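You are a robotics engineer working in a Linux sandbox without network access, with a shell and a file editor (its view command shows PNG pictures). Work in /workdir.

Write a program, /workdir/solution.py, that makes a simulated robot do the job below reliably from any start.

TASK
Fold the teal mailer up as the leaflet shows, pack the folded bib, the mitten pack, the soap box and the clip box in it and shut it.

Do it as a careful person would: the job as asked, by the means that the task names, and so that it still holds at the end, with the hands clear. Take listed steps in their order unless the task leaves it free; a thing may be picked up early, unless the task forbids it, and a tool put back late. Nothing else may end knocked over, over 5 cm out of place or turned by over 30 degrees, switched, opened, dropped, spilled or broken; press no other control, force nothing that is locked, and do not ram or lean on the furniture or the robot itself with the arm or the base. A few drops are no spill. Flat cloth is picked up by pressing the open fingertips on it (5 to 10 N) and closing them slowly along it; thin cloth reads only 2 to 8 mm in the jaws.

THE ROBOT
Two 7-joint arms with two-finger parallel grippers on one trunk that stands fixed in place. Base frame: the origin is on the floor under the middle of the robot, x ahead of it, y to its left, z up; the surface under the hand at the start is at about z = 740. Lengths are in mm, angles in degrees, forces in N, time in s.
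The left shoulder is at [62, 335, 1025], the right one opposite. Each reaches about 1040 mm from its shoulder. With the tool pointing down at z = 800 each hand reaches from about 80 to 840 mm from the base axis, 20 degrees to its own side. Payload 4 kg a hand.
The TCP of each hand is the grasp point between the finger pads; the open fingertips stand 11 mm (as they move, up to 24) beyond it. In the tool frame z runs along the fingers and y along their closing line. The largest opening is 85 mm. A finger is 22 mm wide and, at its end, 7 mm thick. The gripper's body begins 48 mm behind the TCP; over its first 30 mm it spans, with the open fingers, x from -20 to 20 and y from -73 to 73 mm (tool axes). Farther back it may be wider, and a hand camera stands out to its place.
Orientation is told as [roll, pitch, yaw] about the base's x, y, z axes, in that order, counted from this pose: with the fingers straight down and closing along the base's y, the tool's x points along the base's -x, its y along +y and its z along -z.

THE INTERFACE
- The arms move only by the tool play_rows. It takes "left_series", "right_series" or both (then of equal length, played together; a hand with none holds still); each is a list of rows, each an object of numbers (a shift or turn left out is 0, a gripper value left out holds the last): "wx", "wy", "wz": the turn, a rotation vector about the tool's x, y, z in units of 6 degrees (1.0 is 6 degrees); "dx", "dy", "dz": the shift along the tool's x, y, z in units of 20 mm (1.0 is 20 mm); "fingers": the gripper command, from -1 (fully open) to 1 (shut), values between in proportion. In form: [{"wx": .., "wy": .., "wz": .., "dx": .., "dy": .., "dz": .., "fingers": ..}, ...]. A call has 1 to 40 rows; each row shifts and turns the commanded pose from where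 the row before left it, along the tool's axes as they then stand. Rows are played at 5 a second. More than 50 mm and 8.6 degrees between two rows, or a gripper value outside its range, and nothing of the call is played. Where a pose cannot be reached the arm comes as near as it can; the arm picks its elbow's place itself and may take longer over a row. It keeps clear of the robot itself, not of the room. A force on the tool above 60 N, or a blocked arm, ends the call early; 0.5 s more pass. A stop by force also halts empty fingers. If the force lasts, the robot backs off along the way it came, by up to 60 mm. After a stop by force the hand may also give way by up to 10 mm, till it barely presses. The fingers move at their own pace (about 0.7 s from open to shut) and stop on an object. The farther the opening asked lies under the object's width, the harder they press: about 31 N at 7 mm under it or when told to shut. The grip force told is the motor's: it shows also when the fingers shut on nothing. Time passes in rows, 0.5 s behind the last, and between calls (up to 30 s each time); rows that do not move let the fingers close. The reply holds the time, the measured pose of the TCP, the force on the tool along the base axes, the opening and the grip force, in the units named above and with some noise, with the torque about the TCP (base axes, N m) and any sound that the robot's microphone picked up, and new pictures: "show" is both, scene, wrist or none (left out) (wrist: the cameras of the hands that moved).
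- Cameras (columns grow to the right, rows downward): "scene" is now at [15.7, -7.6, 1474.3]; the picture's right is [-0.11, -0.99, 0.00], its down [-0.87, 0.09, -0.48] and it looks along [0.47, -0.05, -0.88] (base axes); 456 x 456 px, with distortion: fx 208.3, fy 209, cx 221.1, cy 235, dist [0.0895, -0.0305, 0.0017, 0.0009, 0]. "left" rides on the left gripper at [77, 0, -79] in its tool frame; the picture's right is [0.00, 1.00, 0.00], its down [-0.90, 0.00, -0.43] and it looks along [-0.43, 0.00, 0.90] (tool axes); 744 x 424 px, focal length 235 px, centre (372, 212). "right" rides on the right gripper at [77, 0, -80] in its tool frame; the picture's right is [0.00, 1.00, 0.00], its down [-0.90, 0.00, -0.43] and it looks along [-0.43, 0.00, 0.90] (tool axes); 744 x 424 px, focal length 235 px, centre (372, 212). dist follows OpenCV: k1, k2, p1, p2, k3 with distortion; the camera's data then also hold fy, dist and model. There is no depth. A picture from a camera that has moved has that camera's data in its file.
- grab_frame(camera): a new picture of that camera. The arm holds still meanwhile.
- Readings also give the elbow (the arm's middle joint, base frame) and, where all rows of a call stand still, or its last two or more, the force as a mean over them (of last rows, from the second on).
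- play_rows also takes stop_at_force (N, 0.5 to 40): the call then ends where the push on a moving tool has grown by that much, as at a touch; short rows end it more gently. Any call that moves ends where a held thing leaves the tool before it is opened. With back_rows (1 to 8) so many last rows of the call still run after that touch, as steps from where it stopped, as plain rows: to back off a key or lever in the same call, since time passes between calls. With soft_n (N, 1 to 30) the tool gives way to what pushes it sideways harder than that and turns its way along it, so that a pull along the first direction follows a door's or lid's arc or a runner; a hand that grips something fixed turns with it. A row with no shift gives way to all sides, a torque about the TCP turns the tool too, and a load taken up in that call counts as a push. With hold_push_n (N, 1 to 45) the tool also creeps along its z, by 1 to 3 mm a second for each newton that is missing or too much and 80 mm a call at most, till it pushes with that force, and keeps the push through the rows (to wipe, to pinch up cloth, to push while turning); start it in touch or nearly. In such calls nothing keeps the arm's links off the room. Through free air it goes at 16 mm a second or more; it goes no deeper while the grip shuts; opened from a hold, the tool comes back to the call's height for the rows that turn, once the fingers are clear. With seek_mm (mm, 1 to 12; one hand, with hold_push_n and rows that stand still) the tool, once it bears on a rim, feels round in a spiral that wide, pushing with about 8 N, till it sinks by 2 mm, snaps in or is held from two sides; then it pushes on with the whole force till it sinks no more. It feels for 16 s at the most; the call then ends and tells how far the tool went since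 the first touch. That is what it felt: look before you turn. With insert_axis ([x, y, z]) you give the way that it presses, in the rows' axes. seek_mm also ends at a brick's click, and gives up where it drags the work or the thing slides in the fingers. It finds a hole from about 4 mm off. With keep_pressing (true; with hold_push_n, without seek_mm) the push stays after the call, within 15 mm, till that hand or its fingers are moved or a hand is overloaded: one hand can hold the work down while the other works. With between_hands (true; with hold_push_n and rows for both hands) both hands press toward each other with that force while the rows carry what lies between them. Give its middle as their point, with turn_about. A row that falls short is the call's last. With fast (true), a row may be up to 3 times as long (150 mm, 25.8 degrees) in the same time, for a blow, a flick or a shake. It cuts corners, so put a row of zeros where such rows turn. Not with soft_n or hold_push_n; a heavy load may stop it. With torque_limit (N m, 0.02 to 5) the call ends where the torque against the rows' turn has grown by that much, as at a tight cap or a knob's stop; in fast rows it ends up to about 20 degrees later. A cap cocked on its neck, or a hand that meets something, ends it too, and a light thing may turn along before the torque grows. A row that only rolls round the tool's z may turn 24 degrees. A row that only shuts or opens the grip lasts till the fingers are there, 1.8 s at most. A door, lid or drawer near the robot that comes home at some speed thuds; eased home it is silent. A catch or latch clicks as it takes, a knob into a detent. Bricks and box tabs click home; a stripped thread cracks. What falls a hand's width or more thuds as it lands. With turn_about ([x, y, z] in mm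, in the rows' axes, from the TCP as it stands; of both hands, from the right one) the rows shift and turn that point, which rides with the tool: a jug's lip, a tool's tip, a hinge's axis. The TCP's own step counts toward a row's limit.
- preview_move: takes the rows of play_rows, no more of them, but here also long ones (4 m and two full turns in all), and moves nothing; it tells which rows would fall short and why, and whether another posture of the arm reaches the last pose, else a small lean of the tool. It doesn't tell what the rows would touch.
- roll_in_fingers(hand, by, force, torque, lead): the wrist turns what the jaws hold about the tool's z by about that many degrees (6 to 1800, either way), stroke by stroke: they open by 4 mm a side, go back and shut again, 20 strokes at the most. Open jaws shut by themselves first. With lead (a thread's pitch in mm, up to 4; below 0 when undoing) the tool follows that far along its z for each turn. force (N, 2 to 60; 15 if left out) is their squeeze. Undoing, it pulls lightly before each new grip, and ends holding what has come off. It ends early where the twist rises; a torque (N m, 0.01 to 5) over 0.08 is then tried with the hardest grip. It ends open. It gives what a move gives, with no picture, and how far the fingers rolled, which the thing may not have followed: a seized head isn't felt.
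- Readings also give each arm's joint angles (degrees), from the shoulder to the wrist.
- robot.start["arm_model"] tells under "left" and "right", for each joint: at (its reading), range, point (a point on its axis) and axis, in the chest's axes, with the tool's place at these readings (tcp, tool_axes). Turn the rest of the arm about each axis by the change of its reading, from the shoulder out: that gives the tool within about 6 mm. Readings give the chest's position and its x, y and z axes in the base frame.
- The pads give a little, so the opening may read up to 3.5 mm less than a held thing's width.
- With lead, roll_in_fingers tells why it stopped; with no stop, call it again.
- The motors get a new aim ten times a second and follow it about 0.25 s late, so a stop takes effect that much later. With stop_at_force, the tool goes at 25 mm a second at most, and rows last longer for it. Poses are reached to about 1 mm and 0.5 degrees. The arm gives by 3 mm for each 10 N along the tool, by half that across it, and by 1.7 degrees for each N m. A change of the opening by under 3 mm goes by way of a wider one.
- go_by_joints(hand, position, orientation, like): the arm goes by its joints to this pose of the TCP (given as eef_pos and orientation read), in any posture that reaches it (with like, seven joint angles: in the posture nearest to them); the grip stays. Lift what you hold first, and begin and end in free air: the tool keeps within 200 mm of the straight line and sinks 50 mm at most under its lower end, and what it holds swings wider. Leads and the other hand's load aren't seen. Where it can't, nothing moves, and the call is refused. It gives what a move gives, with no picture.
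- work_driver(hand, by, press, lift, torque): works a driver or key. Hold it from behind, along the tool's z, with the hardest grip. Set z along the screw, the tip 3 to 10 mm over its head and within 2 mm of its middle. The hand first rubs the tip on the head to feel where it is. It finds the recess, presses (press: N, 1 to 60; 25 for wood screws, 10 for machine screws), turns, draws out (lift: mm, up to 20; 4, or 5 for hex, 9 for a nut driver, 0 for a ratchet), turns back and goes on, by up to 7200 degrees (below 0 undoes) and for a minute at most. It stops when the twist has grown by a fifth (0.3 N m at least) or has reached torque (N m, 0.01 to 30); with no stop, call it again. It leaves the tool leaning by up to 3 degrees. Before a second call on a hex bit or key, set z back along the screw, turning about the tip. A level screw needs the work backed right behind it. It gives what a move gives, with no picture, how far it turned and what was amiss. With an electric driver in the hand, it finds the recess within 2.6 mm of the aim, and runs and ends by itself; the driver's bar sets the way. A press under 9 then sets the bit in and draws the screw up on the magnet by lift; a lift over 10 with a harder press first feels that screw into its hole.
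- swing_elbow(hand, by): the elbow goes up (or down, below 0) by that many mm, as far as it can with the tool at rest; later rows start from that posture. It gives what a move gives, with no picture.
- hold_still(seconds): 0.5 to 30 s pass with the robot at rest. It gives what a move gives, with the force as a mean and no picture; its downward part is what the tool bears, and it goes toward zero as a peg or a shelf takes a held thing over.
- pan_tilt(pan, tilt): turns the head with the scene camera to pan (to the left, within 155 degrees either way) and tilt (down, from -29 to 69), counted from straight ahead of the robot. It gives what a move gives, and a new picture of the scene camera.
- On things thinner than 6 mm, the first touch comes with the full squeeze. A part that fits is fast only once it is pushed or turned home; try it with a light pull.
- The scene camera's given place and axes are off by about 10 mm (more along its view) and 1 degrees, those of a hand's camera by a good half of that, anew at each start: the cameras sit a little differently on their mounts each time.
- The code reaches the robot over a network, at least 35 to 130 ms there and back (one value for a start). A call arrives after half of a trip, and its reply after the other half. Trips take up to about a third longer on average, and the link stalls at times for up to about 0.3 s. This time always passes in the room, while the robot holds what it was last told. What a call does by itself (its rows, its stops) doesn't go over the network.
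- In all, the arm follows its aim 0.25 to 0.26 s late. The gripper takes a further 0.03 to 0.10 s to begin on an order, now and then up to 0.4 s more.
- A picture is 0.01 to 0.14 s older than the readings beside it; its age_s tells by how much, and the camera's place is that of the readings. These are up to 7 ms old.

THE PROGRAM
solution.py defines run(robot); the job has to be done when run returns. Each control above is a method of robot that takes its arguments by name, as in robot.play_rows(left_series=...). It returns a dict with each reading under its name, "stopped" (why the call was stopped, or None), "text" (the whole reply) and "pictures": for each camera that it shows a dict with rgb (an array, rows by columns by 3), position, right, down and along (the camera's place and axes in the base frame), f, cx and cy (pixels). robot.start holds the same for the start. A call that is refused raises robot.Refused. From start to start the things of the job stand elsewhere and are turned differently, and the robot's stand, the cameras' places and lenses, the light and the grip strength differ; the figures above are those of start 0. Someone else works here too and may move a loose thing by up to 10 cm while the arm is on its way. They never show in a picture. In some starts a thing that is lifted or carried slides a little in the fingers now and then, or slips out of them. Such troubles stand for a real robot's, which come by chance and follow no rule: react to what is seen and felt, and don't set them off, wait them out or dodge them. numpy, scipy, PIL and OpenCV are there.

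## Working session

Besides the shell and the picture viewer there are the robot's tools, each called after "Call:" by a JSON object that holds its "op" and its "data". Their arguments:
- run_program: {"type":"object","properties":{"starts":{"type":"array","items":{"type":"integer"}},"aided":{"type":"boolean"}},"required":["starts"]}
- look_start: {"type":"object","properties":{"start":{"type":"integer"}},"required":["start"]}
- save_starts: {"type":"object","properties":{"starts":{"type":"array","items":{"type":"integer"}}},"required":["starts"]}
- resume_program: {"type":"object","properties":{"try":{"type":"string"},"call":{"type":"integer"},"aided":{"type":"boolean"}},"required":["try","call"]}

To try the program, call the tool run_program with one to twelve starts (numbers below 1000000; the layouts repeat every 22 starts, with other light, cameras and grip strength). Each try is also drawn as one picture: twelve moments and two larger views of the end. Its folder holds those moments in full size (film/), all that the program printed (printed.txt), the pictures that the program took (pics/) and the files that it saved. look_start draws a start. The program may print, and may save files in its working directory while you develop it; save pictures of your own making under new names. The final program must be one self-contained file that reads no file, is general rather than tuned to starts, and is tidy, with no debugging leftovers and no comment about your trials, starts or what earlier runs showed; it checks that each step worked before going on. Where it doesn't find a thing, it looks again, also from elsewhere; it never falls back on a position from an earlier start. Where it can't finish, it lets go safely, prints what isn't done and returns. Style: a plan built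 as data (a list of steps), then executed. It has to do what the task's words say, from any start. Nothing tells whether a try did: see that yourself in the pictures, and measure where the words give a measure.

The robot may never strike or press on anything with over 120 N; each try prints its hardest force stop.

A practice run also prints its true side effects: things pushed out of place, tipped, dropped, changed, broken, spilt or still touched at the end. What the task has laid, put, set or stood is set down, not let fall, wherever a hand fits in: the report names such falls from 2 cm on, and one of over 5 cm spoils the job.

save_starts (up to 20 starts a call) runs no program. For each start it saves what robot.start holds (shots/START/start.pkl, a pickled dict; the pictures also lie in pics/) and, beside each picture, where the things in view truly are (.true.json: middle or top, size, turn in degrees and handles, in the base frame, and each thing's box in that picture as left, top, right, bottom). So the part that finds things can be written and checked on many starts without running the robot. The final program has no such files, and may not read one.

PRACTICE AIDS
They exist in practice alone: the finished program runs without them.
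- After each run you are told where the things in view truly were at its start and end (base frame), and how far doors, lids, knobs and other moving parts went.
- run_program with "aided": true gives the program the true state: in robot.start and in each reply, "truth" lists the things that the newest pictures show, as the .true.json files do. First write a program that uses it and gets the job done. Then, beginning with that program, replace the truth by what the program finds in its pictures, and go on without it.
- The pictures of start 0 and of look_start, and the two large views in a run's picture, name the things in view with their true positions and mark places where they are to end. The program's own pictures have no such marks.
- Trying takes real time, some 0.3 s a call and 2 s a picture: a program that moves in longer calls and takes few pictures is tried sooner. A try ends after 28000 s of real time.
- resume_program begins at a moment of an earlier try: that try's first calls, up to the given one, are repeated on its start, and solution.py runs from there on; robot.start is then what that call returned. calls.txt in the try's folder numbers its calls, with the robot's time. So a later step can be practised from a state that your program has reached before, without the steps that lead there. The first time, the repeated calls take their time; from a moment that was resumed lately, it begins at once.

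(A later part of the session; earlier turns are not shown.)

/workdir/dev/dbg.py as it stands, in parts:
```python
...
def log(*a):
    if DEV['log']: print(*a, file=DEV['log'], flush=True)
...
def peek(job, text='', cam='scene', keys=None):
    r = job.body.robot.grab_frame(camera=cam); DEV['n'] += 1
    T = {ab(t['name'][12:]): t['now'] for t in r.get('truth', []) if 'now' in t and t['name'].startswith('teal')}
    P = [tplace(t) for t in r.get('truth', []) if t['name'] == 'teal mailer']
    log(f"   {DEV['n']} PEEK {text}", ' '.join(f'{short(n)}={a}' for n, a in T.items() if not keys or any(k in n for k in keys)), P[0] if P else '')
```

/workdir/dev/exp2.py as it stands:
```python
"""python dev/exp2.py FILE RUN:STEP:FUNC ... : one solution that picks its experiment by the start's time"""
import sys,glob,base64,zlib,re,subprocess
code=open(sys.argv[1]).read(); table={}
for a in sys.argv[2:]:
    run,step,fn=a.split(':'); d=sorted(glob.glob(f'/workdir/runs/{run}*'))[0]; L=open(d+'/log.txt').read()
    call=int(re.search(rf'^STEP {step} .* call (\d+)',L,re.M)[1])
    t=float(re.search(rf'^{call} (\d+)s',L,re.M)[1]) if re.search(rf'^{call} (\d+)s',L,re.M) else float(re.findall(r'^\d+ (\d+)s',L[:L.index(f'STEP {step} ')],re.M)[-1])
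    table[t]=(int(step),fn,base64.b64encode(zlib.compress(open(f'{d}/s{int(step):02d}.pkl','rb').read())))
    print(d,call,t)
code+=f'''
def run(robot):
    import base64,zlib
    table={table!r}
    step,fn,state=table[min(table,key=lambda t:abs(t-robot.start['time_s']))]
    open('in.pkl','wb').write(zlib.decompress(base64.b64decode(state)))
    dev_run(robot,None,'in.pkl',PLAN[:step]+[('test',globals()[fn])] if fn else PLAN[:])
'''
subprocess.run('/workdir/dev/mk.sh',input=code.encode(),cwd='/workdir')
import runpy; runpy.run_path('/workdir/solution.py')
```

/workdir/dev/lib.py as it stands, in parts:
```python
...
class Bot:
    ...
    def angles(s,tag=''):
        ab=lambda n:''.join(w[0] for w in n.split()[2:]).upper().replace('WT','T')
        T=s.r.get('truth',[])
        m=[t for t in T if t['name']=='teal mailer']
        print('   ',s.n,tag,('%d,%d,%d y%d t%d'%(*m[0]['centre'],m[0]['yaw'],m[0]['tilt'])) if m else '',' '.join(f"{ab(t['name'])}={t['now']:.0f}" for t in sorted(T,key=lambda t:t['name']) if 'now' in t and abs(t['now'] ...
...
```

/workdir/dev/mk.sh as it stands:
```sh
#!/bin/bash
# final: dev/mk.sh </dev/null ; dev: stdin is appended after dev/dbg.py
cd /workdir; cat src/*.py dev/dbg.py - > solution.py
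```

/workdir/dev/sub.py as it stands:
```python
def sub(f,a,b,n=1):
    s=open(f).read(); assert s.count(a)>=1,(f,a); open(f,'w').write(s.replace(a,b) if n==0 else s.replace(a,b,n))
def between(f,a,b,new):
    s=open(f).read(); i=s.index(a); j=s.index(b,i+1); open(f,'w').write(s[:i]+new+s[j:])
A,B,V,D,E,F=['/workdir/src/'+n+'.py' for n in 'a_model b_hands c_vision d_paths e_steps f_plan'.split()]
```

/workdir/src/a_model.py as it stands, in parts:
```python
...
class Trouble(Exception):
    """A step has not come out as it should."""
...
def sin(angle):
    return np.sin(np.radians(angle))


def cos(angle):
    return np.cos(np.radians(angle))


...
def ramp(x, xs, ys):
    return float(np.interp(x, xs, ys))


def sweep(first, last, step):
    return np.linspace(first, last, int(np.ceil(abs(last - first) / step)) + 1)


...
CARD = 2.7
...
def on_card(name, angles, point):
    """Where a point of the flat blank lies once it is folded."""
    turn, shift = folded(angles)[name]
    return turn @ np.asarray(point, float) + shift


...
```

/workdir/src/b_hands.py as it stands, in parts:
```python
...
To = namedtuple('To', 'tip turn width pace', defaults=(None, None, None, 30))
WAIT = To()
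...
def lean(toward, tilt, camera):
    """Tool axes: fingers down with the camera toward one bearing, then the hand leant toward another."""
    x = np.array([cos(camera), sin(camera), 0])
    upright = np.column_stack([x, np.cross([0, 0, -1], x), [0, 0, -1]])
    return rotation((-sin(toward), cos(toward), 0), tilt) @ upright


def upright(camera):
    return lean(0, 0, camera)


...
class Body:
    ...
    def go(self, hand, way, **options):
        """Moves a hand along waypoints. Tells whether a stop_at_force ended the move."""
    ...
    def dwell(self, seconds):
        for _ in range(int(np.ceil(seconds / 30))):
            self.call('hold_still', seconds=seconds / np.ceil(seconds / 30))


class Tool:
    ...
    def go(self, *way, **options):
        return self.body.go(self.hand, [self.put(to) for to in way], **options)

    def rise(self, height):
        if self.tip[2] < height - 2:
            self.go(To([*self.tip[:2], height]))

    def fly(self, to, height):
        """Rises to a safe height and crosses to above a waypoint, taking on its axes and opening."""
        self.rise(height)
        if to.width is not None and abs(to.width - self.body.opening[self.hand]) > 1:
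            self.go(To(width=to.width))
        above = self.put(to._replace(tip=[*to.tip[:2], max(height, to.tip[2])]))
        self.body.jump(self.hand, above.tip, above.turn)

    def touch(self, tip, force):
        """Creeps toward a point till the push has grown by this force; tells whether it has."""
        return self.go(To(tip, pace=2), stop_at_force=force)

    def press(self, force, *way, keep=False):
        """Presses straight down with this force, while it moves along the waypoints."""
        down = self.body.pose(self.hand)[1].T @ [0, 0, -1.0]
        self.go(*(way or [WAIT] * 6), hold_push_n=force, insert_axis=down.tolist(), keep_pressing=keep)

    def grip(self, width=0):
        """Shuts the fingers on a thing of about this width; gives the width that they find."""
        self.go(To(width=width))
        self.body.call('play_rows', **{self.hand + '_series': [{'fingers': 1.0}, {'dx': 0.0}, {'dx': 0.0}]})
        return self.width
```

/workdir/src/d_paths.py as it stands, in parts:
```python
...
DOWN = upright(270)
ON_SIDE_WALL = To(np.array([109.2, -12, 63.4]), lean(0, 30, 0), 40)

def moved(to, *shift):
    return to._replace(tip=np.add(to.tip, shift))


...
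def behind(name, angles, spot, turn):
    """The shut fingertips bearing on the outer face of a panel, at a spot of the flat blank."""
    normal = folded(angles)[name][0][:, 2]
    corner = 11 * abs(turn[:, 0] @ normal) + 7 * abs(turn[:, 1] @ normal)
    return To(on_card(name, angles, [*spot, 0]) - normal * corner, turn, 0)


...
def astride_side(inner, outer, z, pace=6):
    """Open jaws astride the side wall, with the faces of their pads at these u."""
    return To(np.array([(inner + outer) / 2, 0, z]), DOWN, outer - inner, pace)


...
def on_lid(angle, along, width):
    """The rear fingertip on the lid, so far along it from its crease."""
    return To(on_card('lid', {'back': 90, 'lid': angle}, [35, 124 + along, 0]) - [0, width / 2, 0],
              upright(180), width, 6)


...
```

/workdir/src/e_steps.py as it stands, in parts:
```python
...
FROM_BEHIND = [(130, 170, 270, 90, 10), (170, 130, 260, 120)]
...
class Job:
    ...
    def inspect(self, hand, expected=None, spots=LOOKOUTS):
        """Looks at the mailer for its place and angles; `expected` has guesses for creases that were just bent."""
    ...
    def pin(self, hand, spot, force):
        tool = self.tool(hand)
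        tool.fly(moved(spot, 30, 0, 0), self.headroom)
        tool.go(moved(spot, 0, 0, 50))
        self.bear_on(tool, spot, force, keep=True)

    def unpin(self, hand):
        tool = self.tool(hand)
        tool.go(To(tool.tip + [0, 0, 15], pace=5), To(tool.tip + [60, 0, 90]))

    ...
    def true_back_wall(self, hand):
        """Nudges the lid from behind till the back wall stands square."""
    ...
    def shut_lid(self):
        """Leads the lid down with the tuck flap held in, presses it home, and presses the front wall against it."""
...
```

```bash
cd /workdir; ls runs | tail -3; for d in runs/059* runs/060*; do cut -c1-170 $d/log.txt; done
```

```text
058_start9
059_start2
060_start13
STEP 29 test call 444 real 0s
445 1463s play l tip[170.9  37.3 290.2] F[-1.1 -0.3  0.9] w39.6 j7 149 oF[-0.1 -0.6 -0.2] 
446 1475s go_b l tip[138.8 -12.2 288.8] F[-0.2  0.1  0. ] w39.6 j7 -86 oF[-0.5 -0.7 -0.2] 
447 1477s play l tip[107.6 -13.1 112.4] F[ 0.5 -0.1 -0.6] w39.6 j7 -73 oF[0.3 0.1 0. ] 
448 1478s play l tip[109.  -12.5  76.7] F[ 0.1  0.4 -0.5] w39.6 j7 -70 oF[ 0.7 -0.6  0.2] 
449 1481s play l tip[108.9 -11.3  60.1] F[0.6 0.3 1.2] w39.6 j7 -68 oF[-0.1 -0.1 -0.5] stopped in row 12 (left hand): the force on the tool changed by as much as was aske
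450 1483s play l tip[108.6 -10.6  58.8] F[ 1.  -1.8 20.6] w40.7 j7 -66 oF[-0.   0.6  0.4] 
451 1484s go_b r tip[170.5  36.9 290.2] F[ 0.3  0.5 -1.1] w85.2 j7 147 oF[ 1.3 -1.9 19.3] 
   452 FIT True sup 0.90/393 [  5.9 517.6  -1.2] err[-1.1  0.6 -0.2] t0 Li=1/1 Tu=60/61 RW=94 LW=86/91 (2.7s)
453 1487s play r tip[167.4  36.4 290.2] F[-0.2  0.1  0.4] w56.4 j7 147 oF[ 1.8 -1.8 19.3] 
454 1493s go_b r tip[ 55.   48.6 288.5] F[-0.2  1.1  0. ] w56.4 j7 47 oF[ 2.5 -1.  19.1] 
455 1494s play r tip[ 35.8  50.1 224.7] F[-0.   0.2  0.4] w56.4 j7 43 oF[ 1.9 -2.9 20.5] 
456 1500s play r tip[ 37.   13.9 150.8] F[0.6 7.5 1.7] w56.4 j7 35 oF[ 1.6 -2.4 18.6] stopped in row 25 (right hand): the held thing left the tool; the commanded pose is 
457 1501s play r tip[ 37.6   7.  150. ] F[4.3 6.5 8.7] w58.3 j7 35 oF[ 1.1 -3.6 18.4] 
   458 PEEK 25 LT=91.8 Tu=105.8 LO=90.4 LI=87.5 LFE=90.0 LW=91.0 Li=10.8 LBE=90.0 RW=95.3 RT=91.4 [  9. 513.  -3.]
459 1503s play r tip[ 33.2 -12.6 122.2] F[1.  0.7 5.6] w63.6 j7 34 oF[ 1.  -0.3 -0.5] stopped in row 9 (left hand): the held thing left the tool; the commanded pose is no
460 1506s play r tip[ 33.9 -10.4 108. ] F[0.2 1.8 6.3] w61.9 j7 33 oF[-0.5  0.6  0.7] 
   461 PEEK 45 LT=91.8 LO=89.6 LI=87.6 Tu=122.6 Li=25.1 LBE=89.5 LFE=89.6 RW=95.3 LW=91.0 RT=91.4 [ 10. 500.  -2.]
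462 1507s play r tip[ 35.3 -13.9 103. ] F[0.5 1.1 1.3] w62.8 j7 32 oF[-0.8 -0.7 -0.1] stopped in row 2 (right hand): the held thing left the tool; the commanded pose is n
463 1508s play r tip[ 33.8 -14.  103.4] F[-0.8 -1.5  6.4] w63.5 j7 33 oF[ 0.7 -0.3 -1.1] 
   464 PEEK 52 LT=91.8 LO=89.6 LI=87.6 Li=25.5 LBE=89.5 Tu=123.0 LFE=89.5 RW=95.3 LW=90.9 RT=91.4 [ 10. 495.  -1.]
465 1509s play r tip[ 33.9 -13.6 102.4] F[ 2.7  0.7 13.1] w62.0 j7 32 oF[-1.  -0.1  0. ] 
   466 PEEK 58 LT=91.8 LO=89.6 LI=87.6 Li=26.3 LBE=89.5 Tu=124.8 LFE=89.5 RW=95.3 LW=90.9 RT=91.4 [ 10. 495.  -1.]
467 1510s play r tip[ 33.7 -14.6 101.7] F[ 2.4  0.8 16.5] w62.8 j7 31 oF[ 0.2  0.4 -0.6] 
   468 PEEK 62 LT=91.8 LO=89.6 LI=87.6 Li=27.1 LBE=89.5 Tu=124.1 LFE=89.5 RW=95.3 LW=90.9 RT=91.4 [ 10. 495.  -1.]
469 1511s play r tip[ 33.9 -16.  100.9] F[ 3.9  0.1 18.9] w64.4 j7 30 oF[-0.2  0.3 -0.1] 
   470 PEEK 66 LT=91.8 LO=89.6 LI=87.6 Li=28.3 LBE=89.5 Tu=122.8 LFE=89.5 RW=95.3 LW=90.9 RT=91.4 [ 10. 495.  -1.]
471 1513s play r tip[ 33.5 -17.6  99.3] F[ 6.3 -2.1 30.1] w65.2 j7 29 oF[-0.2 -0.3  0.2] 
   472 PEEK 76 LT=91.8 LO=89.6 LI=87.6 Li=30.2 LBE=89.5 Tu=121.8 LFE=89.5 LW=90.9 RW=95.3 RT=91.4 [ 10. 495.  -1.]
STEP 14 test call 221 real 0s
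222 862s play l tip[170.3  36.3 289.6] F[ 0.1 -0.3 -0.9] w0.0 j7 148 oF[ 1.1  0.3 -0.1] 
223 866s go_b l tip[199.7 145.2 284.5] F[-0.9  0.4  0.7] w0.0 j7 81 oF[ 0.1 -0.3  0.8] 
224 872s play l tip[228.5 103.3 235.4] F[ 1.2 -0.   0.4] w0.0 j7 87 oF[-0.   0.4 -0.2] 
225 873s play l tip[227.  101.7 284.3] F[ 0.   0.5 -0.6] w0.0 j7 84 oF[0.3 0.5 0.2] 
226 874s play l tip[227.  102.5 284.7] F[0.1 0.7 0. ] w85.2 j7 84 oF[ 0.  -0.2 -0.3] 
227 878s go_b l tip[170.4  37.6 289.9] F[-0.2  0.2 -0.2] w85.2 j7 148 oF[ 0.  -0.2  1. ] 
   228 FIT True sup 0.96/512 [  3.7 517.1  -1.1] err[-0.3  1.1 -0.1] t1 Fr=90/88 Ba=89/89 RFE=90/88 RBE=91/88 RO=43/41 LFE=91/89 LBE=88 LO=42 (2.6s)
229 882s play l tip[168.   36.2 290.1] F[ 0.5 -0.6  0.4] w49.9 j7 148 oF[ 0.7 -0.6  0.7] 
230 884s go_b l tip[255.1  -0.2 289.2] F[0.  0.3 0. ] w49.9 j7 157 oF[-0.1 -0.5  1.2] 
231 887s play l tip[155.8  -1.6  98.9] F[-0.5 -0.2  0. ] w49.9 j7 138 oF[ 0.3 -0.7  0.5] 
232 889s play l tip[115.6   0.  103.9] F[2.  0.1 0.2] w49.9 j7 135 oF[ 1.9 -1.2  0.5] 
   233 PEEK [115.   0. 105.] LI=12.8 RFE=88.2 LT=15.7 LW=0.1 Fr=88.5 LO=90.4 LFE=90.0 LBE=90.0 [  5. 516.  -1.]
   234 PEEK  LI=12.7 RFE=88.2 LT=15.6 LW=0.1 Fr=88.5 LO=90.4 LFE=90.0 LBE=90.0 [  5. 517.  -2.]
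235 890s play l tip[90.8  0.2 90.5] F[1.8 0.1 1.1] w50.9 j7 133 oF[2.  0.  0.5] 
   236 PEEK [90.  0. 90.] LI=12.9 LT=43.4 RFE=88.2 LW=0.1 LO=90.4 Fr=88.5 LFE=90.0 LBE=90.0 [  5. 517.  -2.]
   237 PEEK  LI=12.9 LT=43.4 RFE=88.2 LW=0.1 LO=90.4 Fr=88.5 LFE=90.0 LBE=90.0 [  5. 517.  -2.]
238 892s play l tip[84.1  0.9 69.7] F[ 1.4 -0.1  1.6] w50.5 j7 132 oF[ 1.   0.7 -0.7] 
   239 PEEK [83.  0. 70.] LT=74.6 LI=12.0 RFE=88.2 LO=90.4 LFE=90.0 LBE=90.0 Fr=88.6 LW=0.1 [  5. 517.  -2.]
   240 PEEK  LT=74.6 LI=11.9 RFE=88.2 LO=90.4 LFE=90.0 LBE=90.0 Fr=88.6 LW=0.1 [  5. 517.  -2.]
241 894s play l tip[82.3  0.3 49.8] F[-0.4  0.9  1.7] w50.0 j7 130 oF[ 0.3 -0.4 -1.4] 
   242 PEEK [83.  0. 50.] LT=99.2 LI=11.7 LO=90.4 RFE=88.2 LFE=90.0 LBE=90.0 Fr=88.7 LW=0.1 [  4. 516.  -1.]
   243 PEEK  LT=99.2 LI=11.7 LO=90.4 RFE=88.2 LFE=90.0 LBE=90.0 Fr=88.7 LW=0.1 [  4. 516.  -1.]
244 895s play l tip[81.2  0.4 31.3] F[ 0.4 -0.3  2.2] w50.2 j7 130 oF[ 0.4  0.5 -0.3] 
   245 PEEK [80.9  0.  31.6] LI=30.2 LT=99.6 LO=90.4 LFE=90.0 LBE=90.0 RFE=88.2 Fr=88.8 RBE=87.5 [  4. 516.  -1.]
   246 PEEK  LI=30.2 LT=99.6 LO=90.4 LFE=90.0 LBE=90.0 RFE=88.1 Fr=88.8 RBE=87.5 [  4. 516.  -1.]
247 897s play l tip[83.7  0.1 24.3] F[-2.6 -0.7  0.4] w44.5 j7 130 oF[-2.3  0.8 -0.7] 
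   248 PEEK [84.  0. 25.] LI=39.5 LO=90.3 LT=99.3 LBE=89.8 LFE=89.8 RFE=88.1 Fr=88.6 RBE=87.5 [  3. 516.  -1.]
   249 PEEK  LI=39.7 LO=90.2 LT=99.3 LBE=89.8 LFE=89.8 RFE=88.1 Fr=88.6 RBE=87.5 [  3. 516.  -1.]
250 898s play l tip[87.8  1.2 19.7] F[-1.5 -0.4  1.5] w34.7 j7 130 oF[-0.5  0.6  0.1] 
   251 PEEK [87.7  0.  19.6] LI=51.0 LO=90.2 LT=99.3 LBE=89.8 LFE=89.8 RFE=88.1 Fr=88.6 RBE=87.5 [  4. 516.  -1.]
   252 PEEK  LI=51.0 LO=90.2 LT=99.3 LBE=89.8 LFE=89.8 RFE=88.1 Fr=88.6 RBE=87.5 [  4. 516.  -1.]
253 899s play l tip[91.4  0.1 15.5] F[-1.1 -0.4  1.4] w29.1 j7 130 oF[-0.8 -0.1 -1. ] 
   254 PEEK [91.7  0.  15.6] LI=59.8 LO=90.1 LT=99.2 LBE=89.7 LFE=89.7 RFE=88.1 Fr=88.7 RBE=87.5 [  4. 516.  -1.]
   255 PEEK  LI=59.8 LO=90.1 LT=99.2 LBE=89.7 LFE=89.7 RFE=88.1 Fr=88.7 RBE=87.5 [  4. 516.  -1.]
256 903s play l tip[100.2   0.1  13.2] F[-1.  -0.7  1.3] w10.1 j7 130 oF[-1.2  0.8 -0.5] heard: click, click | stopped in row 13 (left hand): the held thing left the tool
257 904s play l tip[100.2  -0.2  14.2] F[-0.7 -0.1 -0.4] w9.8 j7 130 oF[-1.9 -0.5  0.2] 
258 905s play l tip[100.1  -0.1  14.1] F[-0.2 -0.3  0.2] w9.8 j7 130 oF[-1.2 -0.3  0.2] 
259 906s play l tip[100.1  -0.1  14.1] F[-0.9 -0.6 -0.4] w9.8 j7 130 oF[-1.2 -0.4  0.3] 
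   260 PEEK grip LI=98.8 LO=89.7 LT=81.6 LBE=89.5 LFE=89.5 RFE=88.1 Fr=88.4 RBE=87.4 [  4. 516.  -1.]
   261 PEEK  LI=98.8 LO=89.7 LT=81.6 LBE=89.5 LFE=89.5 RFE=88.1 Fr=88.4 RBE=87.4 [  4. 516.  -1.]
262 908s play l tip[100.4   0.1  13.7] F[-0.3 -0.5  0.8] w30.8 j7 130 oF[-0.7  0.3  1.1] 
   263 PEEK open LO=89.6 LI=97.6 LT=81.7 LBE=89.5 LFE=89.5 RFE=88.1 Fr=88.3 RBE=87.4 [  4. 516.  -1.]
   264 PEEK  LO=89.6 LI=97.6 LT=81.7 LBE=89.5 LFE=89.5 RFE=88.1 Fr=88.3 RBE=87.4 [  4. 516.  -1.]
```

```bash
cd /workdir
python - <<'P'
exec(open('dev/sub.py').read())
between(D,'def on_lid(','# How a crease is bent','''def on_lid(angle, width, tilt):
    """Jaws astride the tuck crease, leant toward the front, with the rear fingertip on the lid."""
    rear = on_card('lid', {'back': 90, 'lid': angle}, [35, ramp(angle, [0, 50], [223, 206]), 0])
    return To(rear - np.array([0, cos(tilt), sin(tilt)]) * width / 2, lean(270, tilt, 180), width, 5)


def leading_lid(angle):
    return on_lid(angle, 85, ramp(angle, [0, 50], [0, 16]))


def pinching_lid(angle):
    """The front fingertip keeps the tuck flap bent in, so that its edge passes inside the front wall."""
    return on_lid(angle, 38, angle - 32)


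''')
between(E,'    def shut_lid(','    # ------------------------------------------------------------ ending','''    def shut_lid(self):
        """Leads the lid down with the tuck flap held in, presses it home, and presses the front wall against it."""
        for _ in range(3):
            self.pin('left', ON_SIDE_WALL._replace(tip=ON_SIDE_WALL.tip * [1, 0, 1], width=85), 20)
            self.inspect('right', {'tuck': 62})
            tool, first = self.tool('right'), min(self.angles['lid'], 56)
            start = moved(leading_lid(first), 0, 5, 3)
            above = moved(start, *-60 * start.turn[:, 2])._replace(pace=30)
            tool.fly(above, self.headroom)
            tool.go(above)
            jammed = tool.go(start, *map(leading_lid, sweep(first, 50, 5)), on_lid(50, 70, 17), on_lid(50, 55, 18),
                             *map(pinching_lid, sweep(50, 70, 4)), on_lid(70, 48, 12), on_lid(70, 85, 12),
                             *(on_lid(angle, 85, 15) for angle in sweep(70, 87, 4)), stop_at_force=20)
            shut = moved(on_lid(90, 85, 15), 0, 0, -4)
            if not jammed and tool.touch(moved(shut, 0, 0, -6).tip, 10):
                tool.go(shut, moved(on_lid(90, 39, 15), 0, 0, -4), WAIT, WAIT, WAIT, shut)
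                self.angles['tuck'] = 88
            tool.go(To(tool.tip + [0, 0, 12], width=85, pace=2), To(tool.tip + [0, 0, 30], pace=6))
            tool.rise(200)
            self.unpin('left')
            self.inspect('right', {'lid': 20 if jammed else 90}, FROM_BEHIND)
            if self.angles['lid'] > 86:
                return
        raise Trouble('the lid stands ajar')

''')
P
cat > /tmp/e1.py <<'P'
def lid(self):
    K=('lid','tuck','front','back')
    self.pin('left', ON_SIDE_WALL._replace(tip=ON_SIDE_WALL.tip * [1, 0, 1], width=85), 20)
    self.inspect('right', {'tuck': 62})
    tool, first = self.tool('right'), min(self.angles['lid'], 56)
    start = moved(leading_lid(first), 0, 5, 3)
    above = moved(start, *-60 * start.turn[:, 2])._replace(pace=30)
    tool.fly(above, self.headroom)
    tool.go(above)
    for way in ([start], map(leading_lid, sweep(first, 25, 5)), map(leading_lid, sweep(25, 50, 5)), [on_lid(50, 70, 17)], [on_lid(50, 55, 18)], [pinching_lid(50)],
        map(pinching_lid, sweep(50, 62, 4)), map(pinching_lid, sweep(62, 70, 4)), [on_lid(70, 48, 12)], [on_lid(70, 85, 12)], [on_lid(angle, 85, 15) for angle in sweep(70, 87, 4)]):
        tool.go(*way, stop_at_force=20); peek(self,'','scene',K)
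    shut = moved(on_lid(90, 85, 15), 0, 0, -4)
    log(shut.tip)
    tool.touch(moved(shut, 0, 0, -6).tip, 10); peek(self,'','scene',K)
    tool.go(shut, moved(on_lid(90, 39, 15), 0, 0, -4), WAIT, WAIT, WAIT); peek(self,'','scene',K)
    tool.go(shut); peek(self,'','scene',K)
    tool.go(To(tool.tip + [0, 0, 12], width=85, pace=2), To(tool.tip + [0, 0, 30], pace=6))
    tool.rise(200); peek(self,'','scene',K)
    self.unpin('left'); self.body.dwell(20); peek(self,'','scene',K)

def roll(self):
    hand='left'; K=('left','back','front')
    turn = lean(0, 20, 180)
    for angle in (97, 99, 101, 106):
            if self.angles['back'] >= 92.3: break
            tool = self.tool(hand)
            start = moved(behind('tuck', self.angles, (70, 272), turn), 0, 35, 0)
            end = behind('tuck', {'back': angle}, (70, 276), turn)
            tool.fly(moved(start, 130, 0, 20), self.headroom)
            tool.go(moved(start, 130, 0, 20), start, end._replace(pace=8), moved(end, 0, 50, 0),
                    moved(end, 160, 50, 20))
            self.inspect(hand, {'back': 88})
    tool = self.tool(hand)
    tool.fly(astride_side(230, 280, 150), self.headroom)
    tool.go(astride_side(230, 280, 75, 30), astride_side(170, 220, 75, 30), astride_side(130, 180, 100, 30),astride_side(90, 140, 105), astride_side(65, 115, 90), astride_side(58, 108, 70),
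            astride_side(58, 108, 50))
    peek(self,'','scene',K)
    tool.go(*map(roll_down, (40, 50, 60, 70))); peek(self,'','scene',K)
    tool.go(astride_side(79, 107, 9, 3), WAIT, WAIT, WAIT, astride_side(83, 106, 10, 3), WAIT,
                    astride_side(95, 105, 14, 3), WAIT, WAIT)
    tool.grip(); peek(self,'grip','scene',K)
    tool.go(To(width=30), WAIT, WAIT); peek(self,'open','scene',K)
P
python dev/exp2.py /tmp/e1.py 058_start2:29:lid 058_start13:14:roll
```

```text
/workdir/runs/058_start2 444 1457.0
/workdir/runs/058_start13 221 859.0
```

Call:
{"op": "resume_program", "data": {"try": "058_start2", "call": 444, "aided": true}}

```text
start 2: the program ran to its end; ended at 1549 s after 43 calls; force stops 0; side effects: none; picture: runs/061_start2/film.png
truly, at the start (base frame, mm): teal mailer middle [525.0, 111.0, 741.0], turned -96.0 degrees; folded bib middle [780.0, 312.0, 748.0], turned 17.0 degrees; teal mailer inside top [529.0, 111.0, 743.0], turned -96.0 degrees; mitten pack middle [753.0, 444.0, 748.0], turned 39.0 degrees; soap box middle [781.0, -232.0, 749.0], turned 75.0 degrees; clip box middle [684.0, -184.0, 748.0], turned -49.0 degrees; teal mailer right inner wall middle [505.0, -92.0, 741.0], turned to 0.0 degrees (shut 90.0, open 0.0); teal mailer right wall top middle [508.0, -58.0, 741.0], turned to 0.0 degrees (shut 90.0, open 0.0); teal mailer right outer wall middle [512.0, -23.0, 741.0], turned to -0.0 degrees (shut 90.0, open 0.0); teal mailer left inner wall middle [545.0, 314.0, 741.0], turned to 0.0 degrees (shut 90.0, open 0.0); teal mailer right back ear middle [603.0, -24.0, 741.0], turned to 0.0 degrees (shut 90.0, open 0.0); teal mailer left wall top middle [542.0, 280.0, 741.0], turned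 to 0.0 degrees (shut 90.0, open 0.0); teal mailer left outer wall middle [538.0, 246.0, 741.0], turned to -0.0 degrees (shut 90.0, open 0.0); teal mailer right front ear middle [422.0, -6.0, 741.0], turned to -0.0 degrees (shut 90.0, open 0.0); teal mailer left front ear middle [447.0, 246.0, 741.0], turned to -0.0 degrees (shut 90.0, open 0.0); teal mailer left back ear middle [628.0, 229.0, 741.0], turned to 0.0 degrees (shut 90.0, open 0.0)
truly, at the end (base frame, mm): teal mailer middle [567.0, -10.0, 741.0], turned -91.0 degrees; folded bib middle [583.0, 51.0, 751.0], turned -3.0 degrees; teal mailer inside top [571.0, -10.0, 743.0], turned -91.0 degrees; mitten pack middle [577.0, -72.0, 751.0], turned -1.0 degrees; soap box middle [602.0, -8.0, 752.0], turned 90.0 degrees; clip box middle [552.0, -7.0, 751.0], turned -91.0 degrees; teal mailer tuck flap middle [507.0, -9.0, 883.0], turned to 14.7 degrees (shut 90.0, open 0.0); teal mailer left wall top middle [568.0, 90.0, 804.0], turned to 91.3 degrees (shut 90.0, open 0.0); teal mailer left lid wing middle [568.0, 82.0, 820.0], turned to 90.9 degrees (shut 90.0, open 0.0); teal mailer left outer wall middle [568.0, 93.0, 773.0], turned to 89.6 degrees (shut 90.0, open 0.0); teal mailer lid middle [581.0, -10.0, 839.0], turned to 55.5 degrees (shut 90.0, open 0.0); teal mailer right lid wing middle [566.0, -100.0, 820.0], turned to 95.3 degrees (shut 90.0, open 0.0); teal mailer front wall middle [506.0, -9.0, 773.0], turned to 88.8 degrees (shut 90.0, open 0.0); teal mailer right wall top middle [566.0, -110.0, 804.0], turned to 91.0 degrees (shut 90.0, open 0.0); teal mailer right inner wall middle [566.0, -106.0, 773.0], turned to 88.3 degrees (shut 90.0, open 0.0); teal mailer right outer wall middle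 [566.0, -114.0, 773.0], turned to 89.6 degrees (shut 90.0, open 0.0)
truly, parts that move: teal mailer right inner wall turns from 90 (shut) to 0 (open) degrees: 0 at the start, 0 to 88.3 on the way, 88.3 at the end; teal mailer right wall top turns from 90 (shut) to 0 (open) degrees: 0 at the start, 0 to 91.6 on the way, 91 at the end; teal mailer right outer wall turns from 90 (shut) to 0 (open) degrees: -0 at the start, -0 to 89.6 on the way, 89.6 at the end; teal mailer left inner wall turns from 90 (shut) to 0 (open) degrees: 0 at the start, 0 to 88.1 on the way, 88.1 at the end; teal mailer right back ear turns from 90 (shut) to 0 (open) degrees: 0 at the start, 0 to 0 on the way, 0 at the end; teal mailer left wall top turns from 90 (shut) to 0 (open) degrees: 0 at the start, 0 to 91.8 on the way, 91.3 at the end; teal mailer left outer wall turns from 90 (shut) to 0 (open) degrees: -0 at the start, -0 to 90.4 on the way, 89.6 at the end; teal mailer right front ear turns from 90 (shut) to 0 (open) degrees: -0 at the start, -0 to -0 on the way, -0 at the end
done 80s
```

Call:
{"op": "resume_program", "data": {"try": "058_start13", "call": 221, "aided": true}}

```text
start 13: the program ran to its end; ended at 967 s after 40 calls; force stops 0; side effects: gift mailer front is still touched; picture: runs/062_start13/film.png
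truly, at the start (base frame, mm): teal mailer middle [498.0, -16.0, 741.0], turned -69.0 degrees; folded bib middle [511.0, 327.0, 748.0], turned 178.0 degrees; teal mailer inside top [502.0, -14.0, 743.0], turned -69.0 degrees; mitten pack middle [690.0, 302.0, 748.0], turned -34.0 degrees; soap box middle [555.0, -378.0, 749.0], turned -69.0 degrees; clip box middle [734.0, -165.0, 748.0], turned -105.0 degrees; teal mailer left inner wall middle [425.0, 175.0, 741.0], turned to 0.0 degrees (shut 90.0, open 0.0); teal mailer left wall top middle [437.0, 143.0, 741.0], turned to 0.0 degrees (shut 90.0, open 0.0); teal mailer left back ear middle [537.0, 135.0, 741.0], turned to 0.0 degrees (shut 90.0, open 0.0); teal mailer left outer wall middle [450.0, 110.0, 741.0], turned to -0.0 degrees (shut 90.0, open 0.0); teal mailer left lid wing middle [628.0, 158.0, 741.0], turned to 0.0 degrees (shut 90.0, open 0.0); teal mailer right front ear middle [459.0, -167.0, 741.0], turned to -0.0 degrees (shut 90.0, open 0.0); teal mailer front wall middle [413.0, -49.0, 741.0], turned to 0.0 degrees (shut 90.0, open 0.0); teal mailer left front ear middle [368.0, 70.0, 741.0], turned to -0.0 degrees (shut 90.0, open 0.0); teal mailer right outer wall middle [547.0, -142.0, 741.0], turned to -0.0 degrees (shut 90.0, open 0.0); teal mailer right wall top middle [559.0, -174.0, 741.0], turned to 0.0 degrees (shut 90.0, open 0.0)
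truly, at the end (base frame, mm): teal mailer middle [516.0, -4.0, 743.0], turned -91.0 degrees; folded bib middle [511.0, 327.0, 748.0], turned 178.0 degrees; teal mailer inside top [520.0, -4.0, 744.0], turned -91.0 degrees; mitten pack middle [690.0, 302.0, 748.0], turned -34.0 degrees; soap box middle [555.0, -378.0, 749.0], turned -69.0 degrees; clip box middle [462.0, -340.0, 748.0], turned 0.0 degrees; teal mailer left outer wall middle [519.0, 100.0, 775.0], turned to 89.6 degrees (shut 90.0, open 0.0); teal mailer left inner wall middle [518.0, 93.0, 776.0], turned to 100.9 degrees (shut 90.0, open 0.0); teal mailer left wall top middle [519.0, 96.0, 807.0], turned to 78.4 degrees (shut 90.0, open 0.0); teal mailer left back ear middle [554.0, 96.0, 774.0], turned to 89.5 degrees (shut 90.0, open 0.0); teal mailer left front ear middle [484.0, 97.0, 775.0], turned to 89.5 degrees (shut 90.0, open 0.0); teal mailer right front ear middle [481.0, -104.0, 775.0], turned to 88.1 degrees (shut 90.0, open 0.0); teal mailer front wall middle [455.0, -3.0, 776.0], turned to 88.5 degrees (shut 90.0, open 0.0); teal mailer right outer wall middle [514.0, -131.0, 763.0], turned to 40.2 degrees (shut 90.0, open 0.0); teal mailer right wall top middle [514.0, -158.0, 786.0], turned to 1.1 degrees (shut 90.0, open 0.0); teal mailer right back ear middle [551.0, -105.0, 774.0], turned to 87.4 degrees (shut 90.0, open 0.0)
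truly, parts that move: teal mailer left inner wall turns from 90 (shut) to 0 (open) degrees: 0 at the start, 0 to 110.4 on the way, 100.9 at the end; teal mailer left wall top turns from 90 (shut) to 0 (open) degrees: 0 at the start, 0 to 99.3 on the way, 78.4 at the end; teal mailer left back ear turns from 90 (shut) to 0 (open) degrees: 0 at the start, 0 to 90 on the way, 89.5 at the end; teal mailer left outer wall turns from 90 (shut) to 0 (open) degrees: -0 at the start, -0 to 90.4 on the way, 89.6 at the end; teal mailer left lid wing turns from 90 (shut) to 0 (open) degrees: 0 at the start, 0 to 0.1 on the way, 0.1 at the end; teal mailer right front ear turns from 90 (shut) to 0 (open) degrees: -0 at the start, -0 to 88.2 on the way, 88.1 at the end; teal mailer front wall turns from 90 (shut) to 0 (open) degrees: 0 at the start, 0 to 88.8 on the way, 88.5 at the end; teal mailer left front ear turns from 90 (shut) to 0 (open) degrees: -0 at the start, -0 to 90 on the way, 89.5 at the end
done 148s
```

```bash
cd /workdir; for d in runs/061* runs/062*; do cut -c1-130 $d/log.txt; done
```

```text
STEP 29 test call 444 real 0s
445 1475s go_b l tip[138.8   0.1 288.6] F[-1.1 -0.3  0.9] w84.6 j7 -100 oF[0.6 0.1 0.1] 
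446 1477s play l tip[108.3   0.9 113.9] F[-0.1 -0.4  0.1] w84.6 j7 -97 oF[0.7 0.2 0.5] 
447 1478s play l tip[108.4  -0.1  78.6] F[-0.3  0.1  0.5] w84.6 j7 -95 oF[ 0.1  0.2 -0.4] 
448 1480s play l tip[108.7   1.2  60. ] F[0.3 0.1 0.3] w84.6 j7 -94 oF[ 0.6 -0.1  0. ] stopped in row 12 (left hand): the force on
449 1482s play l tip[108.7   1.9  58.8] F[ 1.5 -3.2 18. ] w85.7 j7 -93 oF[ 0.3 -0.1  0. ] 
450 1483s go_b r tip[170.3  36.4 290.3] F[-0.7  1.2  0.9] w85.2 j7 147 oF[ 1.3 -1.9 18.5] 
   451 FIT True sup 0.92/386 [  6.  517.7  -1.3] err[-1.   0.7 -0.3] t0 Li=1/1 Tu=61/61 RW=94/95 LW=85/91 (2.7s)
452 1491s go_b r tip[ 35.2  22.5 288.9] F[ 0.3  0.5 -0.9] w85.2 j7 52 oF[ 1.9 -1.2 18.9] 
453 1493s play r tip[ 34.5  22.1 226.9] F[0.2 0.3 0.2] w85.2 j7 51 oF[ 1.7 -2.  18. ] 
454 1496s play r tip[ 34.9  22.3 166.6] F[0.3 0.2 1. ] w85.2 j7 51 oF[ 3.1 -1.8 19.5] 
   455 PEEK  Tu=61.2 LFE=90.0 Li=0.6 Ba=89.2 [  7. 517.  -1.]
456 1499s play r tip[ 33.9 -17.4 143.2] F[1.7 2.4 2.4] w85.2 j7 42 oF[ 3.6 -2.5 20. ] 
   457 PEEK  Tu=60.8 LFE=90.0 Li=20.9 Fr=89.1 [  7. 517.  -1.]
458 1502s play r tip[ 35.  -42.9 107.9] F[1.3 0.5 2.7] w85.2 j7 28 oF[ 3.4 -2.6 20.7] 
   459 PEEK  Tu=60.6 LFE=90.0 Li=46.5 Fr=89.1 [  7. 517.  -1.]
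460 1503s play r tip[ 34.3 -33.1 111.9] F[0.3 3.6 2.6] w73.0 j7 28 oF[ 3.4 -2.  19.9] 
   461 PEEK  Tu=69.3 LFE=90.0 Li=43.1 Fr=89.1 [  7. 517.  -1.]
462 1504s play r tip[ 34.5 -23.  117.9] F[0.1 6.5 6.1] w68.2 j7 26 oF[ 2.6 -2.1 18.3] 
   463 PEEK  Tu=80.6 LFE=90.0 Li=36.3 Fr=89.1 [  7. 516.  -1.]
464 1506s play r tip[ 34.6 -15.4 126. ] F[ 1.7  4.  10.5] w62.5 j7 28 oF[ 1.8 -0.6  1.2] 
   465 PEEK  Tu=91.2 LFE=90.0 Li=27.1 Fr=89.0 [  7. 510.  -1.]
466 1508s play r tip[ 34.5 -27.2 110. ] F[ 3.2 -2.  16.6] w62.8 j7 0 oF[2.  0.8 0.5] 
   467 PEEK  Tu=91.0 LFE=90.0 Li=39.7 Fr=89.0 [  7. 510.  -1.]
468 1509s play r tip[ 34.4 -33.7  97.3] F[ 4.6 -5.9 18.5] w63.1 j7 -15 oF[3.3 0.7 0.6] 
   469 PEEK  Tu=90.1 LFE=90.0 Li=49.1 Fr=89.0 [  7. 510.  -1.]
470 1511s play r tip[ 34.5 -39.4 108.3] F[ 5.5 -3.7 17.3] w77.2 j7 30 oF[2.6 0.3 0.8] 
   471 PEEK  Tu=59.9 LFE=90.0 Li=53.9 Fr=89.0 [  8. 511.  -1.]
472 1512s play r tip[ 34.6 -56.5  90.3] F[2.5 0.6 5.7] w86.4 j7 29 oF[1.8 0.2 0.3] 
   473 PEEK  Tu=42.6 LFE=89.7 Li=65.0 Fr=89.0 [  8. 512.  -1.]
474 1514s play r tip[ 33.7 -63.6  69.1] F[ 1.7 -5.2  8.3] w86.2 j7 18 oF[ 2.5  1.1 -1.1] 
   475 PEEK  Tu=19.8 LFE=89.7 Fr=89.0 Li=82.4 [  8. 515.  -1.]
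[ 35.  -62.6  51.2]
476 1517s play r tip[ 34.5 -63.8  55. ] F[-0.6 -1.1  3.1] w85.4 j7 21 oF[-1.   0.3 -0.1] stopped in row 8 (right hand): the force 
   477 PEEK  Tu=6.7 LFE=89.5 Fr=89.0 Li=90.2 [  9. 520.  -1.]
478 1520s play r tip[ 33.1 -40.6  61.8] F[ 0.6 -4.  11.7] w41.9 j7 26 oF[-0.9 -1.1 -1. ] 
   479 PEEK  LFE=89.5 Tu=-12.4 Fr=88.8 Li=91.3 [ 11. 563.  -2.]
480 1521s play r tip[ 34.4 -58.3  55.1] F[2.3 1.2 8.4] w85.3 j7 23 oF[-0.2  0.4  0.3] 
   481 PEEK  LFE=89.5 Tu=13.2 Fr=88.8 Li=89.7 [ 10. 567.  -1.]
482 1524s play r tip[ 34.  -56.1  83.9] F[ 0.1 -0.9 -0.5] w85.3 j7 26 oF[0.5 0.1 0. ] 
483 1526s play r tip[ 34.3 -50.7 199.1] F[-0.6 -0.2 -0.8] w84.6 j7 35 oF[-0.3 -0.1 -0.3] 
   484 PEEK  LFE=89.5 Tu=14.7 Fr=88.8 Li=55.5 Ba=88.9 [ 10. 567.  -1.]
485 1528s play l tip[173.4   0.9  99.8] F[ 0.2 -0.  -0.4] w84.8 j7 -89 oF[-0.1 -0.5  0.2] 
   487 PEEK  Tu=14.7 LFE=89.5 Li=55.5 Fr=88.8 [ 10. 567.  -1.]
STEP 14 test call 221 real 0s
222 861s play l tip[170.5  36.  289.8] F[ 0.3 -0.2  0.7] w0.0 j7 148 oF[ 0.9 -0.1  0.4] 
223 866s go_b l tip[200.  144.6 284.1] F[ 0.4  0.2 -0.1] w0.0 j7 82 oF[-0.2 -0.4  0.5] 
224 872s play l tip[230.2  93.  235.6] F[-0.2  0.4  0.5] w0.0 j7 87 oF[ 0.3 -1.4  1. ] 
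225 873s play l tip[229.3  91.8 285.2] F[ 0.   0.5 -0.6] w0.0 j7 85 oF[0.5 0.4 0.7] 
226 874s play l tip[229.8  93.1 284.6] F[0.6 0.1 0.2] w85.4 j7 85 oF[0.  0.  1.4] 
227 878s go_b l tip[169.8  37.1 290.2] F[-0.4  0.4  0.1] w85.4 j7 148 oF[0.8 0.4 0.4] 
   228 FIT True sup 0.96/511 [  3.4 518.1  -1. ] err[-0.6  2.1 -0. ] t1 Fr=89/88 Ba=89/89 RFE=90/88 RBE=91/88 RO=43/41 LFE=91/89 L
229 883s play l tip[167.8  35.8 290.5] F[ 0.5 -0.6  0.4] w0.0 j7 148 oF[ 0.5 -0.4  0.5] 
230 887s go_b l tip[200.4 108.4 288.7] F[0.2 0.2 0.3] w0.0 j7 82 oF[-0.6 -0.5  1.1] 
231 893s play l tip[229.6  84.8 236.9] F[-0.7 -0.1  0.1] w0.0 j7 87 oF[-0.1 -0.7  0.7] 
232 894s play l tip[229.1  84.2 288.9] F[-0.2 -0.3 -0.3] w0.0 j7 85 oF[0.4 0.  1.5] 
233 896s play l tip[228.8  85.2 289.6] F[ 0.1  0.2 -0.4] w84.5 j7 85 oF[ 0.7 -0.6  0.3] 
234 900s go_b l tip[170.2  36.6 289.9] F[-0.2 -1.  -0.3] w84.5 j7 148 oF[-0.2 -1.7  0.8] 
   235 FIT True sup 0.97/508 [  3.5 518.   -1. ] err[-0.5  2.   0. ] t1 Fr=89/88 Ba=90/90 RFE=90/88 RBE=90/88 RO=42/41 LFE=91/89 L
236 905s play l tip[169.9  36.8 289.9] F[-0.3 -0.5  0.3] w0.3 j7 148 oF[ 0.4 -0.1  0.4] 
237 909s go_b l tip[199.8 105.7 288.2] F[-0.8  0.1  0.2] w0.3 j7 82 oF[-0.2  0.1  1.2] 
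238 915s play l tip[228.5  77.9 237.1] F[-0.6  0.   0.4] w0.3 j7 88 oF[0.2 0.8 1.2] 
239 916s play l tip[229.8  78.1 288.5] F[-0.1 -0.1 -0.4] w0.3 j7 86 oF[0.7 0.9 0.7] 
240 918s play l tip[229.4  77.7 288.4] F[-0.2  0.7  0.8] w85.2 j7 86 oF[-0.7 -0.5 -0.1] 
241 922s go_b l tip[170.3  37.1 290.6] F[-0.1  0.   0.3] w85.2 j7 148 oF[ 0.7 -0.1  0.6] 
   242 FIT True sup 0.97/515 [  3.6 518.   -1. ] err[-0.4  2.  -0. ] t1 Fr=89/88 Ba=89/89 RFE=90/88 RBE=91/88 RO=43/40 LFE=91/89 L
243 926s play l tip[170.   37.1 290. ] F[-0.8  0.3 -0.9] w0.0 j7 148 oF[-0.5 -0.4  0.5] 
244 930s go_b l tip[200.1 108.7 288.6] F[ 0.   0.2 -0.7] w0.0 j7 81 oF[-0.8 -0.2  1.5] 
245 937s play l tip[229.6  59.6 231.6] F[ 0.8  0.6 -0.2] w0.0 j7 89 oF[-0.3  0.8  0.1] 
246 938s play l tip[229.8  59.6 290.1] F[ 0.3  0.2 -0.2] w0.0 j7 86 oF[ 0.3 -0.4  1.4] 
247 939s play l tip[229.8  59.1 290.7] F[ 0.8 -0.7 -0.1] w85.2 j7 86 oF[ 0.7 -0.5  0.6] 
248 943s go_b l tip[170.1  36.7 290.2] F[-0.2  0.2  0. ] w85.2 j7 148 oF[ 0.6 -0.1  0.2] 
   249 FIT True sup 0.96/522 [  3.7 517.7  -1. ] err[-0.3  1.7 -0. ] t1 Fr=89/88 Ba=88/89 RFE=90/88 RBE=91/88 RO=42/40 LFE=91/89 L
250 948s play l tip[169.6  36.8 290.7] F[-0.5  0.2  0.1] w50.0 j7 148 oF[ 0.6 -0.7  0.3] 
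251 949s go_b l tip[255.3  -0.1 289.3] F[0.7 1.3 0.3] w50.0 j7 157 oF[ 0.4 -0.7  0.5] 
252 956s play l tip[84.2 -0.1 49.3] F[0.3 0.3 3.5] w50.0 j7 130 oF[ 1.1  0.9 -1.7] 
   253 PEEK  LT=99.3 LI=14.1 LO=90.4 RFE=88.1 LFE=90.0 LBE=90.0 Fr=88.5 LW=0.1 [  4. 517.  -2.]
254 959s play l tip[91.8  0.5 15.2] F[-2.9  0.1  2.8] w28.9 j7 129 oF[-1.7  0.5 -0.2] 
   255 PEEK  LI=60.1 LO=90.3 LT=99.0 LBE=89.8 LFE=89.8 RFE=88.1 Fr=88.5 RBE=87.5 [  3. 516.  -1.]
256 962s play l tip[100.4  -1.2  12.8] F[-3.3  0.2  0.7] w12.0 j7 129 oF[-2.6  0.1 -0.2] 
257 964s play l tip[101.2  -0.5  12.5] F[-2.9 -1.1  0.7] w9.2 j7 129 oF[-2.4  0.6 -0.7] 
258 965s play l tip[101.2  -0.5  12.5] F[-2.5 -0.5  2.1] w9.2 j7 129 oF[-2.9  0.7 -1.3] 
   259 PEEK grip LI=110.3 LO=90.0 LT=69.7 LBE=89.6 LFE=89.6 RFE=88.1 Fr=88.8 RBE=87.4 [  3. 516.  -1.]
260 967s play l tip[100.9   0.5  12.9] F[ 0.2  0.1 -0.4] w30.5 j7 129 oF[-0.2 -0.9  1.3] 
   261 PEEK open LO=89.6 LI=100.9 LT=78.4 LBE=89.5 LFE=89.5 RFE=88.1 Fr=88.5 RBE=87.4 [  4. 516.  -1.]
```

```bash
cd /workdir; python - <<'P'
exec(open('dev/sub.py').read())
between(D,'def on_lid(','# How a crease is bent','''def on_lid(angle, width, tilt):
    """Jaws astride the tuck crease, leant toward the front, with the rear fingertip on the lid."""
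    rear = on_card('lid', {'back': 90, 'lid': angle}, [35, ramp(angle, [25, 50], [222, 206.3]), 0])
    return To(rear - np.array([0, cos(tilt), sin(tilt)]) * width / 2, lean(270, tilt, 180), width, 5)


def leading_lid(angle):
    return on_lid(angle, 85, ramp(angle, [0, 30], [0, -20]))


def pinching_lid(angle, tuck):
    """The fingertips keep their spots on the lid and on the tuck flap, equally far from the crease."""
    return on_lid(angle, 70 * cos(tuck / 2) + CARD * sin(tuck / 2), angle + tuck / 2 - 90)


''')
sub(D,"ON_SIDE_WALL = To(np.array([109.2, -12, 63.4]), lean(0, 30, 0), 40)","ON_SIDE_WALL = To(np.array([107, -12, 64.6]), lean(0, 30, 0), 40)")
P
cat > /tmp/e1.py <<'P'
def lid(self):
    K=('lid','tuck','front','back')
    self.pin('left', ON_SIDE_WALL._replace(tip=ON_SIDE_WALL.tip * [1, 0, 1], width=85), 20)
    self.inspect('right', {'tuck': 62})
    tool, first = self.tool('right'), min(self.angles['lid'], 56)
    start = moved(leading_lid(first), 0, 5, 3)
    above = moved(start, 0, 0, 60)._replace(pace=30)
    tool.fly(above._replace(turn=upright(180)), self.headroom)
    tool.go(above); mid=max(first,50)
    for way in ([start], map(leading_lid, sweep(first, 25, 5)), map(leading_lid, sweep(25, mid, 5)), [pinching_lid(mid,40)], [pinching_lid(mid,t) for t in sweep(40,80,10)], [pinching_lid(mid,t) for t in sweep(80,118,10)],
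        [pinching_lid(a,118) for a in sweep(mid,62,4)], [pinching_lid(a,118) for a in sweep(62,70,4)], [on_lid(70, 48, 12)], [on_lid(70, 85, 12)], [on_lid(angle, 85, 15) for angle in sweep(70, 87, 4)]):
        tool.go(*way, stop_at_force=20); peek(self,'','scene',K)
    shut = moved(on_lid(90, 85, 15), 0, 0, -2)
    log(shut.tip)
    tool.touch(moved(shut, 0, 0, -8).tip, 10); peek(self,'','scene',K)
    tool.go(shut, moved(on_lid(90, 39, 15), 0, 0, -2), WAIT, WAIT, WAIT); peek(self,'','scene',K)
    tool.go(shut); peek(self,'','scene',K)
    tool.go(To(tool.tip + [0, 0, 12], width=85, pace=2), To(tool.tip + [0, 0, 30], pace=6))
    tool.rise(200); peek(self,'','scene',K)
    self.unpin('left'); self.body.dwell(20); peek(self,'','scene',K)

def roll(self):
    hand='left'; K=('left','back','front')
    self.true_back_wall(hand)
    tool = self.tool(hand)
    tool.fly(astride_side(230, 280, 150), self.headroom)
    tool.go(astride_side(230, 280, 75, 30), astride_side(170, 220, 75, 30), astride_side(130, 180, 100, 30),astride_side(90, 140, 105), astride_side(65, 115, 90), astride_side(58, 108, 70),
            astride_side(58, 108, 50),*map(roll_down, (40, 50, 60, 70))); peek(self,'','scene',K)
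    tool.go(astride_side(79, 107, 9, 3), WAIT, WAIT, WAIT, astride_side(83, 106, 10, 3), WAIT,
                    astride_side(95, 105, 20, 3), WAIT, WAIT)
    tool.grip(); peek(self,'grip','scene',K)
    for f in (20,30,42):
        tool.press(f); peek(self,f'press {f}','scene',K)
    tool.go(To(width=30), WAIT, WAIT); peek(self,'open','scene',K)
P
python dev/exp2.py /tmp/e1.py 058_start2:29:lid 058_start13:14:roll
```

```text
/workdir/runs/058_start2 444 1457.0
/workdir/runs/058_start13 221 859.0
```

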